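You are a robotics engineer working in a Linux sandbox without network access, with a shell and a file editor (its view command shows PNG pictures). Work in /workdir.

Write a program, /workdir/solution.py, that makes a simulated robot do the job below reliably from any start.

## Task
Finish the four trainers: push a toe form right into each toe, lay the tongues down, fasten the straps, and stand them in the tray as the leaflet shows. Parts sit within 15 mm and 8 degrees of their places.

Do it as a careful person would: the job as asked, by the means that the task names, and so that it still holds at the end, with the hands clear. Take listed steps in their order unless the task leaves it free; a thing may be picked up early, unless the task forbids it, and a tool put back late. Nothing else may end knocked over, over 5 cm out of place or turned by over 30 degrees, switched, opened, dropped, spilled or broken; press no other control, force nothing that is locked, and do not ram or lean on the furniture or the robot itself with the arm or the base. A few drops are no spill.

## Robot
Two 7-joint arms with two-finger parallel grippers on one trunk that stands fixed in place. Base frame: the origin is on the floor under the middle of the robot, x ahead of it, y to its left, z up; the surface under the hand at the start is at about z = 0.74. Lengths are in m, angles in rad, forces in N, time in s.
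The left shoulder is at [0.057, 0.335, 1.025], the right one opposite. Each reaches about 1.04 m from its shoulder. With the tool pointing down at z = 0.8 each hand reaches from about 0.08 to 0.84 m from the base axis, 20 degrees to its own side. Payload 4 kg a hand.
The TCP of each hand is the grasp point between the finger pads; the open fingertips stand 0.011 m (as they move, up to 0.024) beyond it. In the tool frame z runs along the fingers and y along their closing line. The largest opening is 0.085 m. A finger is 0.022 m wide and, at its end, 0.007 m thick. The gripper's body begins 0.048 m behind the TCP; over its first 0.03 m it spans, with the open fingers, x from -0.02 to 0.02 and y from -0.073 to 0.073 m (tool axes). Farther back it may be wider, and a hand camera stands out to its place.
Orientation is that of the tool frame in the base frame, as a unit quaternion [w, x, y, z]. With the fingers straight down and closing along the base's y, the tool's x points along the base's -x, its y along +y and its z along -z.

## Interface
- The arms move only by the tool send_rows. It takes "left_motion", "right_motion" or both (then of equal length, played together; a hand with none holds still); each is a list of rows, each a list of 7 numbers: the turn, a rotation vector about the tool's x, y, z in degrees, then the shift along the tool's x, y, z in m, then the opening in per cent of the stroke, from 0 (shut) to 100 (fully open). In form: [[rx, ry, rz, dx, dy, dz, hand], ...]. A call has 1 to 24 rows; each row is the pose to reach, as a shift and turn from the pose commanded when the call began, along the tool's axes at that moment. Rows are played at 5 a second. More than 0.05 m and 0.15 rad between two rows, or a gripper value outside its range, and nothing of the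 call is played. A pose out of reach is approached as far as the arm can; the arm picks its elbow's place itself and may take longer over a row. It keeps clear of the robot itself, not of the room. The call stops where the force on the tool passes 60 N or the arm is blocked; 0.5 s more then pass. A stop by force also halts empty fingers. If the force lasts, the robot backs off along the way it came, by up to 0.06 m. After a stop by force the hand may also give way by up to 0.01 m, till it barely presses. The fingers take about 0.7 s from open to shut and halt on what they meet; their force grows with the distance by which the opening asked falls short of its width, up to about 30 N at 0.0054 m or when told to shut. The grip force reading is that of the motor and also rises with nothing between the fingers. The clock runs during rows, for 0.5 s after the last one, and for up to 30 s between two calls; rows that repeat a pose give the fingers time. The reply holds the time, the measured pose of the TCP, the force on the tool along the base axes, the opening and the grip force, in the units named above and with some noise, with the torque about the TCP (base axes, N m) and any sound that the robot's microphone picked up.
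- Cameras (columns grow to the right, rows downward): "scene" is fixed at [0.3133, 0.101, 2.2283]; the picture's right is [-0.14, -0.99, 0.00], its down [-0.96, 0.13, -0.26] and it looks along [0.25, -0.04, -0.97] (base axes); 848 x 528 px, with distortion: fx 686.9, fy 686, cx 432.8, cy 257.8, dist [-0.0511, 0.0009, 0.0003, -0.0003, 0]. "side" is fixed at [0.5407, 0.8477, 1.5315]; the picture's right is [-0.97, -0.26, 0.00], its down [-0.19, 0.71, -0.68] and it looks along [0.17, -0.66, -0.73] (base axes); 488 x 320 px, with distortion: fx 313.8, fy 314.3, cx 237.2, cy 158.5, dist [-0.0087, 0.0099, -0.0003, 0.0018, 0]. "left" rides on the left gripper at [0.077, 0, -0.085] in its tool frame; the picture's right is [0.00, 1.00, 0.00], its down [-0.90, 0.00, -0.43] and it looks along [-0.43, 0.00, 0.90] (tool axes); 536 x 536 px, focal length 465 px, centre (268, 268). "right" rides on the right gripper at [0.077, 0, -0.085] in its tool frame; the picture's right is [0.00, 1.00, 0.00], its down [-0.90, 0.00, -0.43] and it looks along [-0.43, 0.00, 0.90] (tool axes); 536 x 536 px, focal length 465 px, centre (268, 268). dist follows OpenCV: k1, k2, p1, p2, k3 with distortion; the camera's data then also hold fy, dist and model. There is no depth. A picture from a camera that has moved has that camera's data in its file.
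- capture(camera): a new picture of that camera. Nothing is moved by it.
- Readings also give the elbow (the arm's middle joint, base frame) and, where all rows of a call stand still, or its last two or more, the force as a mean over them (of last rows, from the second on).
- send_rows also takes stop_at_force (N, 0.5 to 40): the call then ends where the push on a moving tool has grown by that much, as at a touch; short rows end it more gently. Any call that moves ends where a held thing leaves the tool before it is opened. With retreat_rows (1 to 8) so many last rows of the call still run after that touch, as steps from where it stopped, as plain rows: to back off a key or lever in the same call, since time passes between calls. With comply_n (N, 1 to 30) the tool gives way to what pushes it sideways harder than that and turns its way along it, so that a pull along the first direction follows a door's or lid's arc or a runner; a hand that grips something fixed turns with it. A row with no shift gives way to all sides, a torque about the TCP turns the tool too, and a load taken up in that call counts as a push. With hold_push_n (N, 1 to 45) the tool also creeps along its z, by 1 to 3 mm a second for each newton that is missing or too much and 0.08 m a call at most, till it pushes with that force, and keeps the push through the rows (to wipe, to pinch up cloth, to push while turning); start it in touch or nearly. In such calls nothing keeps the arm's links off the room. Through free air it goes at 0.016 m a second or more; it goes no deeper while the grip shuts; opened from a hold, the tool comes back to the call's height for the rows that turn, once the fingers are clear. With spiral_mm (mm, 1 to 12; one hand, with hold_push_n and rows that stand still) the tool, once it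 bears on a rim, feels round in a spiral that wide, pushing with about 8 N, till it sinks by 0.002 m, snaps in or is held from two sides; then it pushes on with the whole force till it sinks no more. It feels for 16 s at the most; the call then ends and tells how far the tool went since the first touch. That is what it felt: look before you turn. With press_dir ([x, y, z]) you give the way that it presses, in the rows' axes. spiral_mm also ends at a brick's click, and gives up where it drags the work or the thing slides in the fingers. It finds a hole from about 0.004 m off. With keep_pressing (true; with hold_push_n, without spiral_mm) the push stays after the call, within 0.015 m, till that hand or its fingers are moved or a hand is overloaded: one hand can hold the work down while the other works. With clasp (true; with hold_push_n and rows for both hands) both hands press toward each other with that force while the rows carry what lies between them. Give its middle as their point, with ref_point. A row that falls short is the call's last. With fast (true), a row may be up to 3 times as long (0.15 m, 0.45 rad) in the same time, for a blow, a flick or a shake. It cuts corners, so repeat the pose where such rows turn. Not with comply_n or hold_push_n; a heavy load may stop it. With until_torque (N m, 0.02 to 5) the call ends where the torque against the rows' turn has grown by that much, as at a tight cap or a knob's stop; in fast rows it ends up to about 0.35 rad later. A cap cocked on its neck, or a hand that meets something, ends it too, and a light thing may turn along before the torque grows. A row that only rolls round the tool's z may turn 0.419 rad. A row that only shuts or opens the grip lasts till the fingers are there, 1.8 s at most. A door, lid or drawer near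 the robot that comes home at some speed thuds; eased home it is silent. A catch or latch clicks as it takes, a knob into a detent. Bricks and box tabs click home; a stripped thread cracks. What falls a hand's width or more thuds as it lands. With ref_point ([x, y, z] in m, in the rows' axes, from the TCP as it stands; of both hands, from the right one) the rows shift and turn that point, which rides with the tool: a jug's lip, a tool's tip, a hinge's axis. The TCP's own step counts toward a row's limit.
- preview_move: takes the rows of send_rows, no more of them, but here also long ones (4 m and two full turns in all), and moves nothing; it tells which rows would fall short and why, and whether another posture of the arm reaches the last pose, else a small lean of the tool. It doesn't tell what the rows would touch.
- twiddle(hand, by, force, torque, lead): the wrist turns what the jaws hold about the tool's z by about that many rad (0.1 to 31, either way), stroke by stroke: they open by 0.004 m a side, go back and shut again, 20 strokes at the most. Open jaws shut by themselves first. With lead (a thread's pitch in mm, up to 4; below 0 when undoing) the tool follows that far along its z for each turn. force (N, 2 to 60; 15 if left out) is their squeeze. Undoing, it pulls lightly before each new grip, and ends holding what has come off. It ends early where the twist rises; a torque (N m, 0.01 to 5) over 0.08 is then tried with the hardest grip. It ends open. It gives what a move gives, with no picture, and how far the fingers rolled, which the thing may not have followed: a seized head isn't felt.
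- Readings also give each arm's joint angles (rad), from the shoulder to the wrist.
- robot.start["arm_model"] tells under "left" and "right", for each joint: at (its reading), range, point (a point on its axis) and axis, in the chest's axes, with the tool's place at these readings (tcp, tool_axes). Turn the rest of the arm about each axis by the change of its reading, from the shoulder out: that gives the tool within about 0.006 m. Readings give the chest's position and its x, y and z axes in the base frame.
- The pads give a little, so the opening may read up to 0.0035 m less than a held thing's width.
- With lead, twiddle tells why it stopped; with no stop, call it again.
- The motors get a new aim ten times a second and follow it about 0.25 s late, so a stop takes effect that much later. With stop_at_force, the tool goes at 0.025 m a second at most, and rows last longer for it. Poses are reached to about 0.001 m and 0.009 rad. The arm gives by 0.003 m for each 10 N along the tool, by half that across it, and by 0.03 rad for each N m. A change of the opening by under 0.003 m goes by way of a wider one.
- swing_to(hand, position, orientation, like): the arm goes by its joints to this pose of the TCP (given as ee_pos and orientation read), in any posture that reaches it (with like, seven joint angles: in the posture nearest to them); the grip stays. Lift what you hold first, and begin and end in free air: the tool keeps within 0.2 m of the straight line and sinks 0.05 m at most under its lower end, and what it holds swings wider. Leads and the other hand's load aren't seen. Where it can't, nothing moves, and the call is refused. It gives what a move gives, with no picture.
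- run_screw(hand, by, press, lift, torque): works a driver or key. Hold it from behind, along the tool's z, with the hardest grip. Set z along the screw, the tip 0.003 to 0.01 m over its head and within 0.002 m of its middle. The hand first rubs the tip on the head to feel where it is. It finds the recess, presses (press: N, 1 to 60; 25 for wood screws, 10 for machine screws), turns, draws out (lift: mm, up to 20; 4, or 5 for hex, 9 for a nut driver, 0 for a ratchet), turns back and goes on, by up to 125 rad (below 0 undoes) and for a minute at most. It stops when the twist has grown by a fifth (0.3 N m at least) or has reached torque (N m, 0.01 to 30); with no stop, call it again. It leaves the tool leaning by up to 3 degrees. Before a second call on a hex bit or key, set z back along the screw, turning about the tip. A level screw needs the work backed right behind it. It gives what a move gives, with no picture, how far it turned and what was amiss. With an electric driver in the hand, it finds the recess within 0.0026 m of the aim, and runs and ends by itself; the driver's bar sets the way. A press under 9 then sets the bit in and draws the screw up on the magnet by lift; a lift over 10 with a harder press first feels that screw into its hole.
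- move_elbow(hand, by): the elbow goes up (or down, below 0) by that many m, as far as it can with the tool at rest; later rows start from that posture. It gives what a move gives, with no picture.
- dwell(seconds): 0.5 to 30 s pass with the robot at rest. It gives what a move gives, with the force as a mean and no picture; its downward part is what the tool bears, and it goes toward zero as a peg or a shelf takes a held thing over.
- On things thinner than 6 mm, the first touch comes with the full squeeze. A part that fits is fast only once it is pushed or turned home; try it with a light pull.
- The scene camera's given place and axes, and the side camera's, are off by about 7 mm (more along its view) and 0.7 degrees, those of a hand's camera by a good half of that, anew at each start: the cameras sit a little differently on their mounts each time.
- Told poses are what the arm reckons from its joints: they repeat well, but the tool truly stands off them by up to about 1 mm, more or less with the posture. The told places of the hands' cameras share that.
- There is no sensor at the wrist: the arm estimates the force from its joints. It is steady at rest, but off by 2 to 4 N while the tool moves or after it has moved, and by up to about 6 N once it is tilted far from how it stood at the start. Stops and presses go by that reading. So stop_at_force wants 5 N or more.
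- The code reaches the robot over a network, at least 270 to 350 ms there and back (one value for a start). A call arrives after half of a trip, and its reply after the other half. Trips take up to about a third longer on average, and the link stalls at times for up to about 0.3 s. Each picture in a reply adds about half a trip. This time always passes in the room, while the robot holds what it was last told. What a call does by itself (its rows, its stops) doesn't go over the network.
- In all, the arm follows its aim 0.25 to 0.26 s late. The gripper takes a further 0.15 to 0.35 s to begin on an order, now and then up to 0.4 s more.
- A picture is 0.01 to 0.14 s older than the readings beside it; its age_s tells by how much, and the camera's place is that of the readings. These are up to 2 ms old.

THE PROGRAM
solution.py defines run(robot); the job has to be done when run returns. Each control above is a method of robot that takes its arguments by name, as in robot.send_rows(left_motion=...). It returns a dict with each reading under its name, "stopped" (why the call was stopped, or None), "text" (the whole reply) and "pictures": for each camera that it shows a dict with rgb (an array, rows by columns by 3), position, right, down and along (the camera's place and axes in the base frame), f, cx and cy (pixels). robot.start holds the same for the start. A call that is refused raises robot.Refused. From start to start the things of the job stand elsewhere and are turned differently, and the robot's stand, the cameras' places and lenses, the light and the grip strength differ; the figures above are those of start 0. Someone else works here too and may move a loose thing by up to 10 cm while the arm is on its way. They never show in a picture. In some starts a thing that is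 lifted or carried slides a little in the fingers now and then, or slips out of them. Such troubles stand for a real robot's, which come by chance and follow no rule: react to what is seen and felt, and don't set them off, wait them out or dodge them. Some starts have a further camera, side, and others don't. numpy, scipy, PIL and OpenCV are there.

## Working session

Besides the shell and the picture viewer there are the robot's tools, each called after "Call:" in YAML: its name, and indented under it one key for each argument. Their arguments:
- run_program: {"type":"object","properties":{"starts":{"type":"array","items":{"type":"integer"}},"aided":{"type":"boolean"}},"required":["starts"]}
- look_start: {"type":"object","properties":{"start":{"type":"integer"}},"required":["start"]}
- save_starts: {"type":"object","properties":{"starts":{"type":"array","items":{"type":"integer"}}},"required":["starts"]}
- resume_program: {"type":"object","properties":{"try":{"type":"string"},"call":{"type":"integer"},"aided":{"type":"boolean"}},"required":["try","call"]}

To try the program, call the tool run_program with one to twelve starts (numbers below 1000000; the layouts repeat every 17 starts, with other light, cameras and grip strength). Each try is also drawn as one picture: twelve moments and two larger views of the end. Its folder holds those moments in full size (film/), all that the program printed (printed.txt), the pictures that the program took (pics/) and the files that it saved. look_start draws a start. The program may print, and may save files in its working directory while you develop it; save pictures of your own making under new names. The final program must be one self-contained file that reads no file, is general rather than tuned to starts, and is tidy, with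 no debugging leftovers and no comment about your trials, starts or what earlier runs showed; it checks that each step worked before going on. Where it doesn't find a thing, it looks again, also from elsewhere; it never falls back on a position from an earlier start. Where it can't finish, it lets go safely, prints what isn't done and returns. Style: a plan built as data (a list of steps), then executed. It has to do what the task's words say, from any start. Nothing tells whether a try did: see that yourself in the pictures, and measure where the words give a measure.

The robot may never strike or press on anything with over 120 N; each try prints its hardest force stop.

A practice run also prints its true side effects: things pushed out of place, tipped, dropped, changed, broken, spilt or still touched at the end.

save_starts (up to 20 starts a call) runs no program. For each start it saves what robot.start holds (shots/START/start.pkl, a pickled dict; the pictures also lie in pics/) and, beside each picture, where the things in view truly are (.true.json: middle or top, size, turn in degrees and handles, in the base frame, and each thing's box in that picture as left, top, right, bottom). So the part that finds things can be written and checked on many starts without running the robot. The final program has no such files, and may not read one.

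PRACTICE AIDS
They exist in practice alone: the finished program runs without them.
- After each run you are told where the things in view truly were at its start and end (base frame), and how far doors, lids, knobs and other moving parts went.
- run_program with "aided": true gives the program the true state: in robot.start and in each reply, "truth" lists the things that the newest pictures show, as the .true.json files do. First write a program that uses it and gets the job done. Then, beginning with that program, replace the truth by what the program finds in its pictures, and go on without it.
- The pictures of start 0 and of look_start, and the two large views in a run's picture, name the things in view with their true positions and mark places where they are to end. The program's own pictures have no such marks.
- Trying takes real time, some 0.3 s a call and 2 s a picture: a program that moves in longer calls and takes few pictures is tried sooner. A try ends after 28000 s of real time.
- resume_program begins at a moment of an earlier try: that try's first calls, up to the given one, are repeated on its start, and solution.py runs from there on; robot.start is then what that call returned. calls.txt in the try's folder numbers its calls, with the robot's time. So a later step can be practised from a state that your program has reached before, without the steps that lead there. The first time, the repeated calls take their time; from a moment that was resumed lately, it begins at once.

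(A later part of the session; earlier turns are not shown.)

```bash
cd /workdir && cp -r src src_v12 && grep -l "leant on" runs/0*/printed.txt runs/0*/calls.txt 2>/dev/null | head -20; ls runs | tail -20; cat dev/p.sh; cat dev/build.sh
```

```text
runs/005_start5/printed.txt
runs/006_start5/printed.txt
runs/032_start102/printed.txt
runs/032_start128/printed.txt
runs/039_start158/printed.txt
037_start152
037_start153
037_start154
037_start156
037_start157
037_start158
038_start100
038_start107
038_start12
038_start121
038_start124
038_start131
038_start134
038_start136
039_start149
039_start150
039_start151
039_start153
039_start157
039_start158
#!/bin/bash
# p.sh run from to : printed lines between two call numbers
awk -v a=${2:-0} -v b=${3:-99999} '{ if (match($0,/#[0-9]+/)) n=substr($0,RSTART+1,RLENGTH-1)+0; if (n>=a&&n<=b&&NF) print }' /workdir/runs/$1/printed.txt | grep -v "^       state" | sed -E 's/ trainer//g; s/np.float64//g; s/ +/ /g; s/the force on the tool changed by as much as was asked.*got/TOUCH/; s/ z0.740 tilt0//' | cut -c1-${W:-170}
#!/bin/bash
# build.sh [log] : concatenates src/ into solution.py, with the development logging if asked
cd /workdir; cat src/*.py > solution.py; for x in "$@"; do cat dev/$x.py >> solution.py; done; python3 -c "import ast;ast.parse(open('solution.py').read())" && wc -l solution.py
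```

```bash
cd /workdir && sed -n 38,62p runs/039_start158/calls.txt | cut -c1-330; grep -n "leant on" runs/039_start158/printed.txt | cut -c1-400 | head
```

```text
38 112.9 s send_rows
39 115.1 s send_rows
40 117.3 s send_rows
41 121.4 s swing_to
42 121.7 s capture
43 125.1 s swing_to
44 125.4 s capture
45 131.7 s send_rows
46 136.6 s swing_to
47 138.6 s send_rows
48 138.9 s capture
49 142.2 s send_rows
50 143.8 s send_rows
51 147.7 s send_rows
52 148.8 s send_rows
53 150.2 s send_rows
54 151.8 s send_rows
55 154.4 s send_rows
56 156.0 s send_rows
57 160.2 s swing_to
58 160.5 s capture
59 164.3 s swing_to
60 164.6 s capture
61 167.8 s swing_to
62 168.1 s capture
11:   #51 send_rows the right forearm leant on something, up to 36 N | hardest press of base, trunk or arm so far: 36 N [0.9, 0.1, 0.5]
12:   #52 send_rows the right forearm leant on something, up to 50 N | hardest press of base, trunk or arm so far: 42 N | stopped in row 1 (right hand): the arm was blocked (forearm on something outside); the commanded pose is now the measured one [0.1, 0.7, 0.6]
18:   #53 send_rows the right forearm leant on something, up to 6 N | hardest press of base, trunk or arm so far: 42 N [0.8, 0.4, 0.6]
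20:   #54 send_rows the right forearm leant on something, up to 8 N | hardest press of base, trunk or arm so far: 42 N [0.9, 0.3, 0.3]
21:   #55 send_rows the right forearm leant on something, up to 27 N | hardest press of base, trunk or arm so far: 42 N [0.4, 0.9, -1.0]
```

```bash
cd /workdir && sed -n 1,30p runs/039_start158/printed.txt | cut -c1-330; cat dev/x8.py; ls runs/039_start158 runs/039_start158/film | head -40
```

```text
#24 t61 read_label
  #28 saw green left trainer (0.699,-0.379,-21) err(2.0,-1.8,0.4) z0.740 tilt0 T/S [60.0, 86.0]
       state None 0 0 0
#28 t91 put_form_in green left trainer
  #30 saw form (0.879,-0.202,86) err(-0.2,-0.1,0.2) z0.740 tilt0
#30 t95 nudge_form form  -> (0.853,-0.189,56)[right cost 0.4 at [ 0.91  -0.256  0.821] yaw 9 tilt 26 roll 0]
      #37 TRUE MOVE toe form2 [ 0.879 -0.202  0.76 ] -> [ 0.852 -0.194  0.76 ] yaw -30.0 tilt 0
  #42 saw green left trainer (0.699,-0.378,-20) err(2.3,-1.0,0.6) z0.740 tilt0 T/S [60.0, 86.0]
  #44 saw form (0.852,-0.194,60) err(-0.3,-0.1,0.4) z0.740 tilt0
#44 t125 move_form form [right cost 9.5 at [ 0.853 -0.192  0.83 ] yaw 60 tilt 30 roll 0]
   #51 send_rows the right forearm leant on something, up to 36 N | hardest press of base, trunk or arm so far: 36 N [0.9, 0.1, 0.5]
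   #52 send_rows the right forearm leant on something, up to 50 N | hardest press of base, trunk or arm so far: 42 N | stopped in row 1 (right hand): the arm was blocked (forearm on something outside); the commanded pose is now the measured one [0.1, 0.7, 0.6]
      INHAND #52 t149 carry_form:1878 r [ 0.834 -0.309  0.89 ] g59.2 F[0.1, 0.7, 0.6] inhand [  13.   -0. -102.] dtilt 8 dyaw 1
INJECTED [([0.839, -0.3, 0.768], 8), ([0.914, -0.356, 0.76], 0)]
toe form in the green left trainer: released on purpose
#52 t149 recover
      #53 TRUE MOVE toe form2 [ 0.839 -0.3    0.768] -> [ 0.834 -0.31   0.76 ] yaw -28.0 tilt 0
   #53 send_rows the right forearm leant on something, up to 6 N | hardest press of base, trunk or arm so far: 42 N [0.8, 0.4, 0.6]
      INHAND #53 t150 recover:1856 r [ 0.834 -0.309  0.889] g62.4 F[0.8, 0.4, 0.6] inhand [   2.   -0. -109.] dtilt -0 dyaw -0
   #54 send_rows the right forearm leant on something, up to 8 N | hardest press of base, trunk or arm so far: 42 N [0.9, 0.3, 0.3]
   #55 send_rows the right forearm leant on something, up to 27 N | hardest press of base, trunk or arm so far: 42 N [0.4, 0.9, -1.0]
#55 t154 search form
   #56 send_rows hardest press of base, trunk or arm so far: 42 N [0.5, 1.3, -0.7]
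   #57 swing_to hardest press of base, trunk or arm so far: 42 N [-0.1, 1.2, -0.4]
   #59 swing_to hardest press of base, trunk or arm so far: 42 N [-0.6, 1.3, 0.8]
  #60 saw green left trainer (0.699,-0.378,-20) err(1.7,-1.1,0.6) z0.740 tilt0 T/S [60.0, 86.0]
       state None 0 0 0
#60 t164 put_form_in green left trainer
   #61 swing_to hardest press of base, trunk or arm so far: 42 N [-1.7, 0.4, 0.9]
  #62 saw form (0.834,-0.311,63) err(-0.2,-0.9,0.5) z0.740 tilt0


# ================= experiment: forms let fall on or beside other forms, or on the tray's rim =================
import random as _rd
def _run(spy):
    W = Worker(spy); B = W.bench; W.survey(); rng = _rd.Random(int(1e6 * B.tray.pose[0, 3])); budget = {'left': 1, 'right': 1}
    must = Hand.must_move
    def must_move(hand, goals, step=0.03, touch=None):
        if step == 0.041 and isinstance(hand.load, Form) and budget[hand.side] and not hand.load.upturned and hand.grip.width != 0.03 and B.forms:
            F = hand.asked_pose @ hand.load.pose
            other = min(B.forms, key=lambda f: apart(f.pose, F)[0])
            if apart(other.pose, F)[0] < 0.3:
                to = carry(other.pose, mm(rng.uniform(-20, 20), rng.choice((1, -1)) * rng.uniform(22, 38), 0)) - F[:3, 3]
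                up = over(hand, hand.asked_pose, rng.uniform(0.07, 0.11))
                must(hand, goals[:2] + [up, hand.arm.drawn_in(shifted(up, *to[:2]))], 0.02); budget[hand.side] -= 1
                hand.read(spy.send_rows(**{hand.side + '_motion': [[0] * 6 + [70]] * 6})); hand.asked_pose = hand.pose; hand.asked_gap = 0.062
                print('INJECTED', [(t['centre'], t['tilt']) for t in spy.truth if t['name'] == 'toe form' and math.dist(t['centre'][:2], hand.pose[:2, 3]) < 0.2])
                raise Setback('released on purpose')
        return must(hand, goals, step, touch)
    Hand.must_move = must_move
    for n, step in enumerate(make_plan(W)[:4]):
        if not carry_out(W, step): print('not done', step.words)
runs/039_start158:
calls.txt
cap_005.pkl
cap_007.pkl
cap_009.pkl
cap_011.pkl
cap_013.pkl
cap_016.pkl
cap_018.pkl
cap_020.pkl
cap_022.pkl
cap_024.pkl
cap_026.pkl
cap_028.pkl
cap_030.pkl
cap_035.pkl
cap_042.pkl
cap_044.pkl
cap_048.pkl
cap_058.pkl
cap_060.pkl
cap_062.pkl
cap_066.pkl
cap_070.pkl
cap_072.pkl
cap_076.pkl
cap_087.pkl
cap_090.pkl
cap_095.pkl
cap_099.pkl
cap_115.pkl
cap_119.pkl
cap_125.pkl
cap_129.pkl
cap_135.pkl
cap_138.pkl
cap_140.pkl
cap_144.pkl
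cap_154.pkl
cap_156.pkl
```

```bash
cd /workdir && cat src/4_*.py
```

```text
# -------------------------------------------------------------------------------------- arms

REST_OFFSET = np.array([0.38, 0, 0.07])  # of an idle hand from its shoulder


class Arm:
    """Kinematics of one arm. Joint angles are in radians, a row for each of several postures."""

    def __init__(self, start, side):
        model = start["arm_model"][side]
        chest = pose(start["chest position"], np.array(start["chest axes"]).T)
        self.at, (self.low, self.high) = np.array(model["at"]), np.array(model["range"]).T
        self.points = carry(chest, model["point"])
        self.axes = np.array(model["axis"]) @ chest[:3, :3].T
        self.axes /= np.linalg.norm(self.axes, axis=1, keepdims=True)
        self.tool = chest @ pose(model["tcp"], np.array(model["tool_axes"]).T)
        self.screws = np.zeros((7, 4, 4))
        self.screws[:, :3, :3] = np.cross(np.eye(3), self.axes[:, None])
        self.screws[:, :3, 3] = np.cross(self.points, self.axes)
        (self.upright,), (joints,), (axes,) = self.forward(np.zeros((1, 7)))
        self.senses = np.sign(axes[range(7), [2, 1, 2, 1, 2, 1, 2]])
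        self.shoulder = np.r_[joints[0, :2], joints[1, 2]]
        self.upper, self.fore, self.wrist = np.diff([*joints[[1, 3, 5], 2], self.upright[2, 3]])
        self.reach = self.upper + self.fore - 0.007

    def forward(self, angles):
        change = (angles - self.at)[..., None, None]
        links = (np.eye(4) + np.sin(change) * self.screws
                 + (1 - np.cos(change)) * (self.screws @ self.screws))
        frames = np.stack(list(itertools.accumulate(links.swapaxes(0, 1), np.matmul)), 1)
        joints = (frames[..., :3, :3] @ self.points[..., None])[..., 0] + frames[..., :3, 3]
        axes = (frames[..., :3, :3] @ self.axes[..., None])[..., 0]
        return frames[:, -1] @ self.tool, joints, axes

    def toward(self, angles, goal, rounds):
        """Least change of the joints that brings the tool to a pose, and what is still amiss."""
        for _ in range(rounds):
            tool, joints, axes = self.forward(angles)
            error = np.hstack([goal[:3, 3] - tool[:, :3, 3],
                               0.15 * np.cross(tool[:, :3, :3], goal[None, :3, :3], axis=1).sum(2)])
            slopes = np.dstack([np.cross(axes, tool[:, None, :3, 3] - joints), 0.3 * axes])
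            gram = slopes.swapaxes(1, 2) @ slopes + 5e-5 * np.eye(6)
            change = (slopes @ np.linalg.solve(gram, error[..., None]))[..., 0]
            change /= np.maximum(1, np.abs(change).max(1, keepdims=True) / 0.2)
            angles = np.clip(angles + change, self.low, self.high)
        return angles, np.linalg.norm(error, axis=1)

    def wrist_offset(self, tool):
        return tool[:3, 3] - self.wrist * tool[:3, 2] - self.shoulder

    def reaches(self, tool):
        return 0.30 < np.linalg.norm(self.wrist_offset(tool)) <= self.reach

    def drawn_in(self, tool, spare=0.002):
        """The pose, moved level toward the shoulder if it is out of reach."""
        offset = self.wrist_offset(tool)
        most = math.sqrt(max((self.reach - spare) ** 2 - offset[2] ** 2, 0))
        return shifted(tool, *offset[:2] * min(0, most / np.linalg.norm(offset[:2]) - 1))

    def bearing(self, place):
        return math.degrees(math.atan2(place[1] - self.shoulder[1], place[0] - self.shoulder[0]))

    def postures(self, tool):
        """Postures for a pose, with the elbow swung to several places and the wrist either way."""
        offset = self.wrist_offset(tool)
        distance = np.linalg.norm(offset)
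        ahead = offset / distance
        aside = np.cross((0, 0, 1), ahead) / np.linalg.norm(ahead[:2])
        along = (self.upper ** 2 - self.fore ** 2 + distance ** 2) / (2 * distance)
        out = math.sqrt(max(self.upper ** 2 - along ** 2, 1e-4))

        def point_at(frame, direction, sign=None):
            x, y, z = frame.T @ direction
            sign = sign or math.copysign(1, x)
            twist, bend = math.atan2(sign * y, sign * x), sign * math.atan2(math.hypot(x, y), z)
            return [twist, bend], frame @ Rotation.from_euler("ZY", (twist, bend)).as_matrix()

        seeds = []
        for swing, sign in itertools.product(np.radians([0, 12, -12, 25, -25, 45, -45]), (1, -1)):
            elbow = along * ahead + out * (math.cos(swing) * np.cross(ahead, aside)
                                           + math.sin(swing) * aside)
            shoulder_angles, frame = point_at(np.eye(3), elbow)
            elbow_angles, frame = point_at(frame, offset - elbow, 1)
            wrist_angles, frame = point_at(frame, tool[:3, 2], sign)
            spin = math.radians(heading(frame.T @ tool[:3, :3] @ self.upright[:3, :3].T))
            seeds.append(self.senses * (shoulder_angles + elbow_angles + wrist_angles + [spin]))
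        angles, error = self.toward(np.clip(seeds, self.low, self.high), tool, 8)
        return angles[error < 0.0005]

    def follow(self, angles, path):
        """Joint angles (posture, step, joint) along a path, for the postures that keep to it."""
        trail, worst = [angles], np.zeros(len(angles))
        for goal in path:
            angles, error = self.toward(angles, goal, 4)
            trail.append(angles)
            worst = np.maximum(worst, error)
        return np.stack(trail, 1)[worst < 0.001]


class Hand:
    """One arm with its gripper and camera, as the robot's controls drive them."""

    def __init__(self, robot, side):
        self.robot, self.side, self.arm = robot, side, Arm(robot.start, side)
        self.mount = CAMERA_MOUNT
        self.rest = pose(self.arm.shoulder + REST_OFFSET, aim(pitch=10))
        self.load = self.grip = None  # the held thing, posed in the tool frame, and how it is held
        self.trail = []  # the poses passed since the fingers last took hold
        self.read(robot.start)
        self.asked_pose, self.asked_gap = self.pose, self.gap

    def read(self, reply):
        w, x, y, z = reply[f"{self.side}_orientation"]
        self.pose = pose(reply[f"{self.side}_ee_pos"], Rotation.from_quat((x, y, z, w)).as_matrix())
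        self.gap = float(np.clip(reply[f"{self.side}_finger_gap"], 0, FULL_GAP))
        self.angles = np.array(reply[f"{self.side}_joint angles"])

    def move(self, goals, step=0.03, touch=None):
        """Go through the poses. False if the tool was stopped, as by a touch of that force."""
        path = subdivided(self.asked_pose, goals, step, min(7.5, 600 * step))
        options = {"stop_at_force": touch} if touch else {}
        while path:
            part, path = path[:24], path[24:]
            rows = [np.r_[Rotation.from_matrix(change[:3, :3]).as_rotvec(degrees=True),
                          change[:3, 3], 100 * self.asked_gap / FULL_GAP].tolist()
                    for change in inverse(self.asked_pose) @ np.array(part)]
            reply = self.robot.send_rows(**{f"{self.side}_motion": rows}, **options)
            self.read(reply)
            if not reply["stopped"] and "out of reach" not in reply["text"]:
                self.asked_pose = part[-1]
                self.trail += part
                continue
            distances = [math.dist(self.pose[:3, 3], tool[:3, 3]) for tool in part]
            self.asked_pose = self.pose
            self.trail += part[:np.argmin(distances)]
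            if "left the tool" in str(reply["stopped"]) and not self.load:
                path = subdivided(self.pose, part[np.argmin(distances):] + path, step)
            elif reply["stopped"] or distances[-1] > 0.003:
                return False
        return True

    def must_move(self, goals, step=0.03, touch=None):
        if not self.move(goals, step, touch):
            raise Setback(f"the {self.side} hand was stopped on its way")

    def set_gap(self, gap, halt=0.0):
        """Ask for an opening and wait for the fingers to get there, or to the width of a halt."""
        gap = min(gap, FULL_GAP)
        if abs(gap - self.asked_gap) > 0.001:
            self.asked_gap = gap
            self.move([self.asked_pose] * 2)
            if abs(self.gap - max(gap, halt)) > 0.004:
                self.move([self.asked_pose] * 3)

    def swing(self, goal, posture):
        x, y, z, w = Rotation.from_matrix(goal[:3, :3]).as_quat().tolist()
        try:
            reply = self.robot.swing_to(hand=self.side, position=goal[:3, 3].tolist(),
                                        orientation=[w, x, y, z], like=posture.tolist())
        except self.robot.Refused:
            return False
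        self.read(reply)
        self.asked_pose = self.pose if reply["stopped"] else goal
        return not reply["stopped"]

    def capture(self):
        return self.robot.capture(camera=self.side)["pictures"][self.side]

    def picture(self):
        return Picture(self.capture(), self.mount, self.gap)

    def take(self, thing, grip):
        self.set_gap(grip.width - grip.squeeze, grip.width)
        self.load, self.grip = replace(thing, pose=inverse(grip.tool)), grip
        self.trail = [self.asked_pose]

    def feels_something(self):
        return self.gap > self.asked_gap + 0.0008

    def feel_hold(self):
        if not self.feels_something() or abs(self.gap - self.grip.width) > self.grip.leeway:
            raise Setback(f"the {self.side} hand has no proper hold")

    def held(self):
        """The held thing where it is now, in a list that is empty if there is none."""
        return [replace(self.load, pose=self.pose @ self.load.pose)] if self.load else []
```

```bash
cd /workdir && ls runs/039_start158/film runs/039_start158/*.png; ls runs/039_start158/pics | head; grep -h "leant on" runs/032_start102/printed.txt runs/032_start128/printed.txt runs/005_start5/printed.txt | cut -c1-250 | head -8; cat src/5_*.py
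```

```text
runs/039_start158/film.png

runs/039_start158/film:
00_0s.png
01_45s.png
02_98s.png
03_139s.png
04_195s.png
05_275s.png
06_436s.png
07_603s.png
08_789s.png
09_927s.png
10_1089s.png
11_1236s.png
000_left.json
000_left.png
000_right.json
000_right.png
000_scene.json
000_scene.png
000_side.json
000_side.png
007_left.json
007_left.png
   #187 send_rows the right forearm leant on something, up to 45 N | hardest press of base, trunk or arm so far: 34 N | stopped in row 8 (right hand): the arm was blocked (forearm on something outside); the commanded pose is now the measured one [-2.
   #188 send_rows the right forearm leant on something, up to 18 N | hardest press of base, trunk or arm so far: 34 N [-1.6, -0.6, -2.3]
   #189 send_rows the right forearm leant on something, up to 45 N | hardest press of base, trunk or arm so far: 34 N | stopped in row 2 (right hand): the arm was blocked (forearm on something outside); the commanded pose is now the measured one [-1.
   #190 send_rows the right wrist leant on something, up to 59 N | hardest press of base, trunk or arm so far: 58 N | stopped in row 3 (right hand): the arm was blocked (hand on something outside); the commanded pose is now the measured one [-2.1, -2
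   #191 send_rows the right wrist leant on something, up to 46 N | hardest press of base, trunk or arm so far: 58 N | stopped in row 2 (right hand): the arm was blocked; the commanded pose is now the measured one [-2.1, -0.9, -1.6]
   #192 send_rows the right wrist leant on something, up to 53 N | hardest press of base, trunk or arm so far: 58 N | stopped in row 2 (right hand): the arm was blocked (hand on something outside); the commanded pose is now the measured one [-4.2, -5
   #193 send_rows the right wrist leant on something, up to 56 N | hardest press of base, trunk or arm so far: 58 N | stopped in row 2 (right hand): the arm was blocked (hand on something outside); the commanded pose is now the measured one [-1.5, -1
   #194 send_rows the right wrist leant on something, up to 53 N | hardest press of base, trunk or arm so far: 58 N | stopped in row 2 (right hand): the arm was blocked (hand on something outside); the commanded pose is now the measured one [-1.5, -1
# ---------------------------------------------------------------------------------- planning

SAFE_Z = TABLE_Z + 0.215
WALL_GAP = 0.012  # beyond the table's sides everything counts as wall
LEAST_ROOM = 0.002
AMPLE_ROOM = 0.012
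STRAP_GIVE = mm(0, 0, 0, 4, 0, 0)  # the hand's sides may brush the strap of the shoe they work on


@dataclass(eq=False)
class Leg:
    goals: list
    gap: float
    work: Thing = None  # what the fingers, but not the rest of the hand, may touch
    load: Thing = None  # what is carried clear of everything, posed in the tool frame


@dataclass
class Motion:
    cost: float
    hand: Hand
    legs: list
    purpose: object = None
    entry: np.ndarray = None
    posture: np.ndarray = None

    def resembles(self, other):
        difference = np.abs(self.legs[0].goals[0] - other.legs[0].goals[0])
        return difference[:3, :3].max() < 0.1 and difference[:3, 3].max() < 0.012


@lru_cache(maxsize=None)
def hand_shape(gap):
    boxes = hand_boxes(gap)
    outline = corners(boxes).reshape(-1, 3)
    return np.float32(boxes), np.vstack([outline, outline * (1, -1, 1)])


def distance_to_boxes(tools, boxes, cloud):
    local = np.float32((cloud - tools[:, None, :3, 3]) @ tools[:, :3, :3]).reshape(-1, 3)
    local[:, 1] = np.abs(local[:, 1])
    low, high = boxes[:, ::2], boxes[:, 1::2]
    near = local[np.all((local > low.min(0) - AMPLE_ROOM) & (local < high.max(0) + AMPLE_ROOM), 1)]
    outside = np.maximum(0, np.maximum(low - near[:, None], near[:, None] - high))
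    return math.sqrt((outside ** 2).sum(2).min(initial=AMPLE_ROOM ** 2))


def over(hand, tool, height):
    return hand.arm.drawn_in(shifted(tool, z=height))


def cheapest(motions):
    return min((motion for motion in motions if motion and math.isfinite(motion.cost)),
               key=lambda motion: motion.cost, default=None)


class Planner:
    """Chooses among motions, given the things that they have to keep clear of."""

    def __init__(self, table, things, fruitless):
        self.right, self.left = table.right - WALL_GAP, table.left + WALL_GAP
        self.front, self.fruitless = table.front, fruitless
        self.cloud = np.vstack([np.zeros((1, 3))] + [thing.cloud() for thing in things])
        self.tree = cKDTree(self.cloud)

    def wall_room(self, points):
        return min(points[..., 1].min() - self.right, self.left - points[..., 1].max())

    def room_for(self, points):
        nearest = self.tree.query(points.reshape(-1, 3), distance_upper_bound=0.02)[0].min()
        return min(nearest - 0.003, self.wall_room(points), AMPLE_ROOM)

    def room(self, tools, leg):
        tools = np.array(tools)
        boxes, outline = hand_shape(leg.gap)

        def swept(points):
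            return points @ tools[:, :3, :3].swapaxes(1, 2) + tools[:, None, :3, 3]

        points = swept(outline)
        low, high = points.min((0, 1)) - AMPLE_ROOM, points.max((0, 1)) + AMPLE_ROOM
        if points[..., 2].min() < TABLE_Z + 0.001 or self.wall_room(points) < LEAST_ROOM:
            return 0
        if leg.work and distance_to_boxes(tools, boxes[3:] - STRAP_GIVE, leg.work.cloud()) == 0:
            return 0
        near = self.cloud[np.all((self.cloud > low) & (self.cloud < high), 1)]
        room = min(self.wall_room(points), distance_to_boxes(tools, boxes, near))
        if leg.load and room >= LEAST_ROOM:
            room = min(room, self.room_for(swept(leg.load.cloud()[::2])))
        return room

    def raised(self, hand, tool, leg):
        """The pose, lifted over everything on the table and kept well off the walls."""
        points = carry(tool, np.vstack([hand_shape(leg.gap)[1]]
                                       + ([leg.load.cloud()] if leg.load else [])))
        aside = (max(0, self.right + 0.03 - points[:, 1].min())
                 + min(0, self.left - 0.03 - points[:, 1].max()))
        rise = max(0, SAFE_Z - points[:, 2].min())
        return hand.arm.drawn_in(shifted(tool, 0, aside, rise), 0.012)

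    def strain(self, arm, trails):
        """How unwelcome each trail of joint angles is; infinite where the arm would not fit."""
        joints = arm.forward(trails.reshape(-1, 7))[1].reshape(*trails.shape, 3)
        ys = joints[:, :, [3, 5], 1]
        wall = np.minimum(ys - self.right, self.left - ys).min((1, 2)) - 0.058
        slack = np.minimum(trails - arm.low, arm.high - trails).min(1)
        fastest = np.abs(np.diff(trails, axis=1)).max((1, 2), initial=0)
        cost = (4 * (np.maximum(0, 0.45 - slack) ** 2).sum(1) + 3 * ramp(wall, 0.04, 0) ** 2
                + 10 * np.maximum(0, fastest - 0.25)
                + (trails ** 2).mean(1) @ (0.03, 0, 0.1, 0, 0.15, 0, 0.03))
        from_idle_hand = joints[:, :, 5] - (arm.shoulder * (1, -1, 1) + REST_OFFSET)
        fits = ((wall > 0) & (slack.min(1) > 0.06) & (joints[:, :, 3, 2].min(1) > SAFE_Z + 0.05)
                & (np.linalg.norm(from_idle_hand[..., :2], axis=2).min(1) > 0.15))
        return np.where(fits, cost, np.inf)

    def posture_for(self, hand, entry, path):
        """The best posture in which to begin a path, with its cost."""
        trails = hand.arm.follow(hand.arm.postures(entry), path)
        if not len(trails):
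            return math.inf, None
        costs = self.strain(hand.arm, trails)
        choice = (costs + 0.02 * ((trails[:, 0] - hand.angles) ** 2).sum(1)).argmin()
        return costs[choice], trails[choice, 0]

    def swing_is_clear(self, hand, posture):
        """Whether the joints can turn evenly to a posture, even if the tool sags on the way."""
        trail = np.linspace(hand.angles, posture, 32)[1:]
        tools = hand.arm.forward(trail)[0]
        tools[:, 2, 3] -= 0.025
        return (self.room(tools, Leg([], hand.gap)) > LEAST_ROOM
                and np.isfinite(self.strain(hand.arm, trail[None, 5:])[0]))

    def rough_cost(self, motion):
        """The cost as far as the given poses alone tell it."""
        arm = motion.hand.arm
        if (not all(arm.reaches(goal) for leg in motion.legs for goal in leg.goals)
                or any(map(motion.resembles, self.fruitless))):
            return math.inf
        return motion.cost + self.crowding((leg.goals, leg) for leg in motion.legs)

    def crowding(self, stretches):
        least = AMPLE_ROOM
        for tools, leg in stretches:
            least = min(least, self.room(tools, leg))
            if least < LEAST_ROOM:
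                return math.inf
        return 3 * ramp(least, AMPLE_ROOM, LEAST_ROOM) ** 2

    def complete(self, motion):
        """The motion with its way in from above, a last leg back up, its posture and full cost."""
        hand, first, last = motion.hand, motion.legs[0], motion.legs[-1]
        entry = self.raised(hand, first.goals[0], first)
        legs = motion.legs + [replace(last, goals=[self.raised(hand, last.goals[-1], last)])]
        starts = [entry] + [leg.goals[-1] for leg in legs]
        cost = motion.cost + self.crowding((subdivided(start, leg.goals, 0.012, 5), leg)
                                           for start, leg in zip(starts, legs))
        if math.isinf(cost):
            return replace(motion, cost=cost)
        path = subdivided(entry, [goal for leg in legs for goal in leg.goals], 0.03)
        strain, posture = self.posture_for(hand, entry, path)
        return replace(motion, cost=cost + strain, legs=legs, entry=entry, posture=posture)

    def least_rise(self, hand, tool, leg):
        """How far a pose has to be lifted to be well clear of the table and the things on it."""
        def room_at(rise):
            return self.room([shifted(over(hand, tool, rise), z=-0.006)], leg)

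        least = max(0, TABLE_Z + 0.025 - carry(tool, leg.load.cloud())[:, 2].min())
        rises, enough = np.arange(least, 0.25, 0.016), room_at(0.25)
        return next((rise for rise in rises if room_at(rise) >= enough), 0.25)

    def low_ways(self, hand, start, goal, leg):
        """Ways, straight and bowed, that go no higher than the things under them demand."""
        line = [start, *subdivided(start, [shifted(goal, z=start[2, 3] - goal[2, 3])], 0.03, 7.4)]
        shares = np.linspace(0, 1, len(line))
        along_x, along_y = (goal - start)[:2, 3]
        outward = np.array([along_y, -along_x]) * math.copysign(1, along_y)
        for bow in (0, 0.14, 0.28):
            track = [shifted(tool, *outward * 4 * bow * share * (1 - share))
                     for tool, share in zip(line, shares)]
            rises = [self.least_rise(hand, tool, leg) for tool in track[1:-1]]
            rises = np.r_[0, rises, goal[2, 3] - start[2, 3]]
            behind, ahead = np.maximum.accumulate(rises), np.maximum.accumulate(rises[::-1])[::-1]
            rises = np.minimum(np.r_[behind[1:], behind[-1]], np.r_[ahead[0], ahead[:-1]])
            way = subdivided(start, [*map(partial(over, hand), track, rises), goal], 0.04)
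            if self.room(subdivided(way[0], way, 0.02), leg) >= LEAST_ROOM:
                yield way

    def peril(self, way, leg):
        """The cost of passing close by things, and of a fall from high up or off the table."""
        x, _, z = (np.array(way) @ leg.load.pose)[:, :3, 3].T
        fall = ((z - TABLE_Z) * (1.5 + 3 * ramp(x - self.front, 0.25, 0.05))).sum()
        return float(fall + self.crowding([(way[len(way) // 4:], leg)]))

    def linked(self, pick, then):
        """Two complete motions as one, in one posture and joined by the least perilous way."""
        hand, arrival = pick.hand, then.legs[0]
        ways = self.low_ways(hand, pick.legs[-2].goals[-1], arrival.goals[0], arrival)
        for way in sorted(ways, key=partial(self.peril, leg=arrival)):
            legs = [*pick.legs[:-1], replace(arrival, goals=way), *then.legs]
            path = subdivided(pick.entry, [goal for leg in legs for goal in leg.goals], 0.04)
            strain, posture = self.posture_for(hand, pick.entry, path)
            if math.isfinite(strain):
                cost = pick.cost + then.cost + strain + self.peril(way, arrival)
                return Motion(cost, hand, legs, (pick.purpose, then.purpose), pick.entry, posture)
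        return None

    def ranked(self, motions):
        """The feasible motions, roughly the cheapest first; each is worked out only when due."""
        queue = [(motion.cost, number, 0, motion) for number, motion in enumerate(motions)]
        heapq.heapify(queue)
        while queue:
            cost, number, stage, motion = heapq.heappop(queue)
            if stage == 2:
                yield motion
                continue
            if stage == 0:
                cost = self.rough_cost(motion)
            else:
                motion = self.complete(motion)
                cost = motion.cost - 0.3
            if math.isfinite(cost):
                heapq.heappush(queue, (cost, number, stage + 1, motion))

    def best(self, motions):
        return next(self.ranked(motions), None)
```

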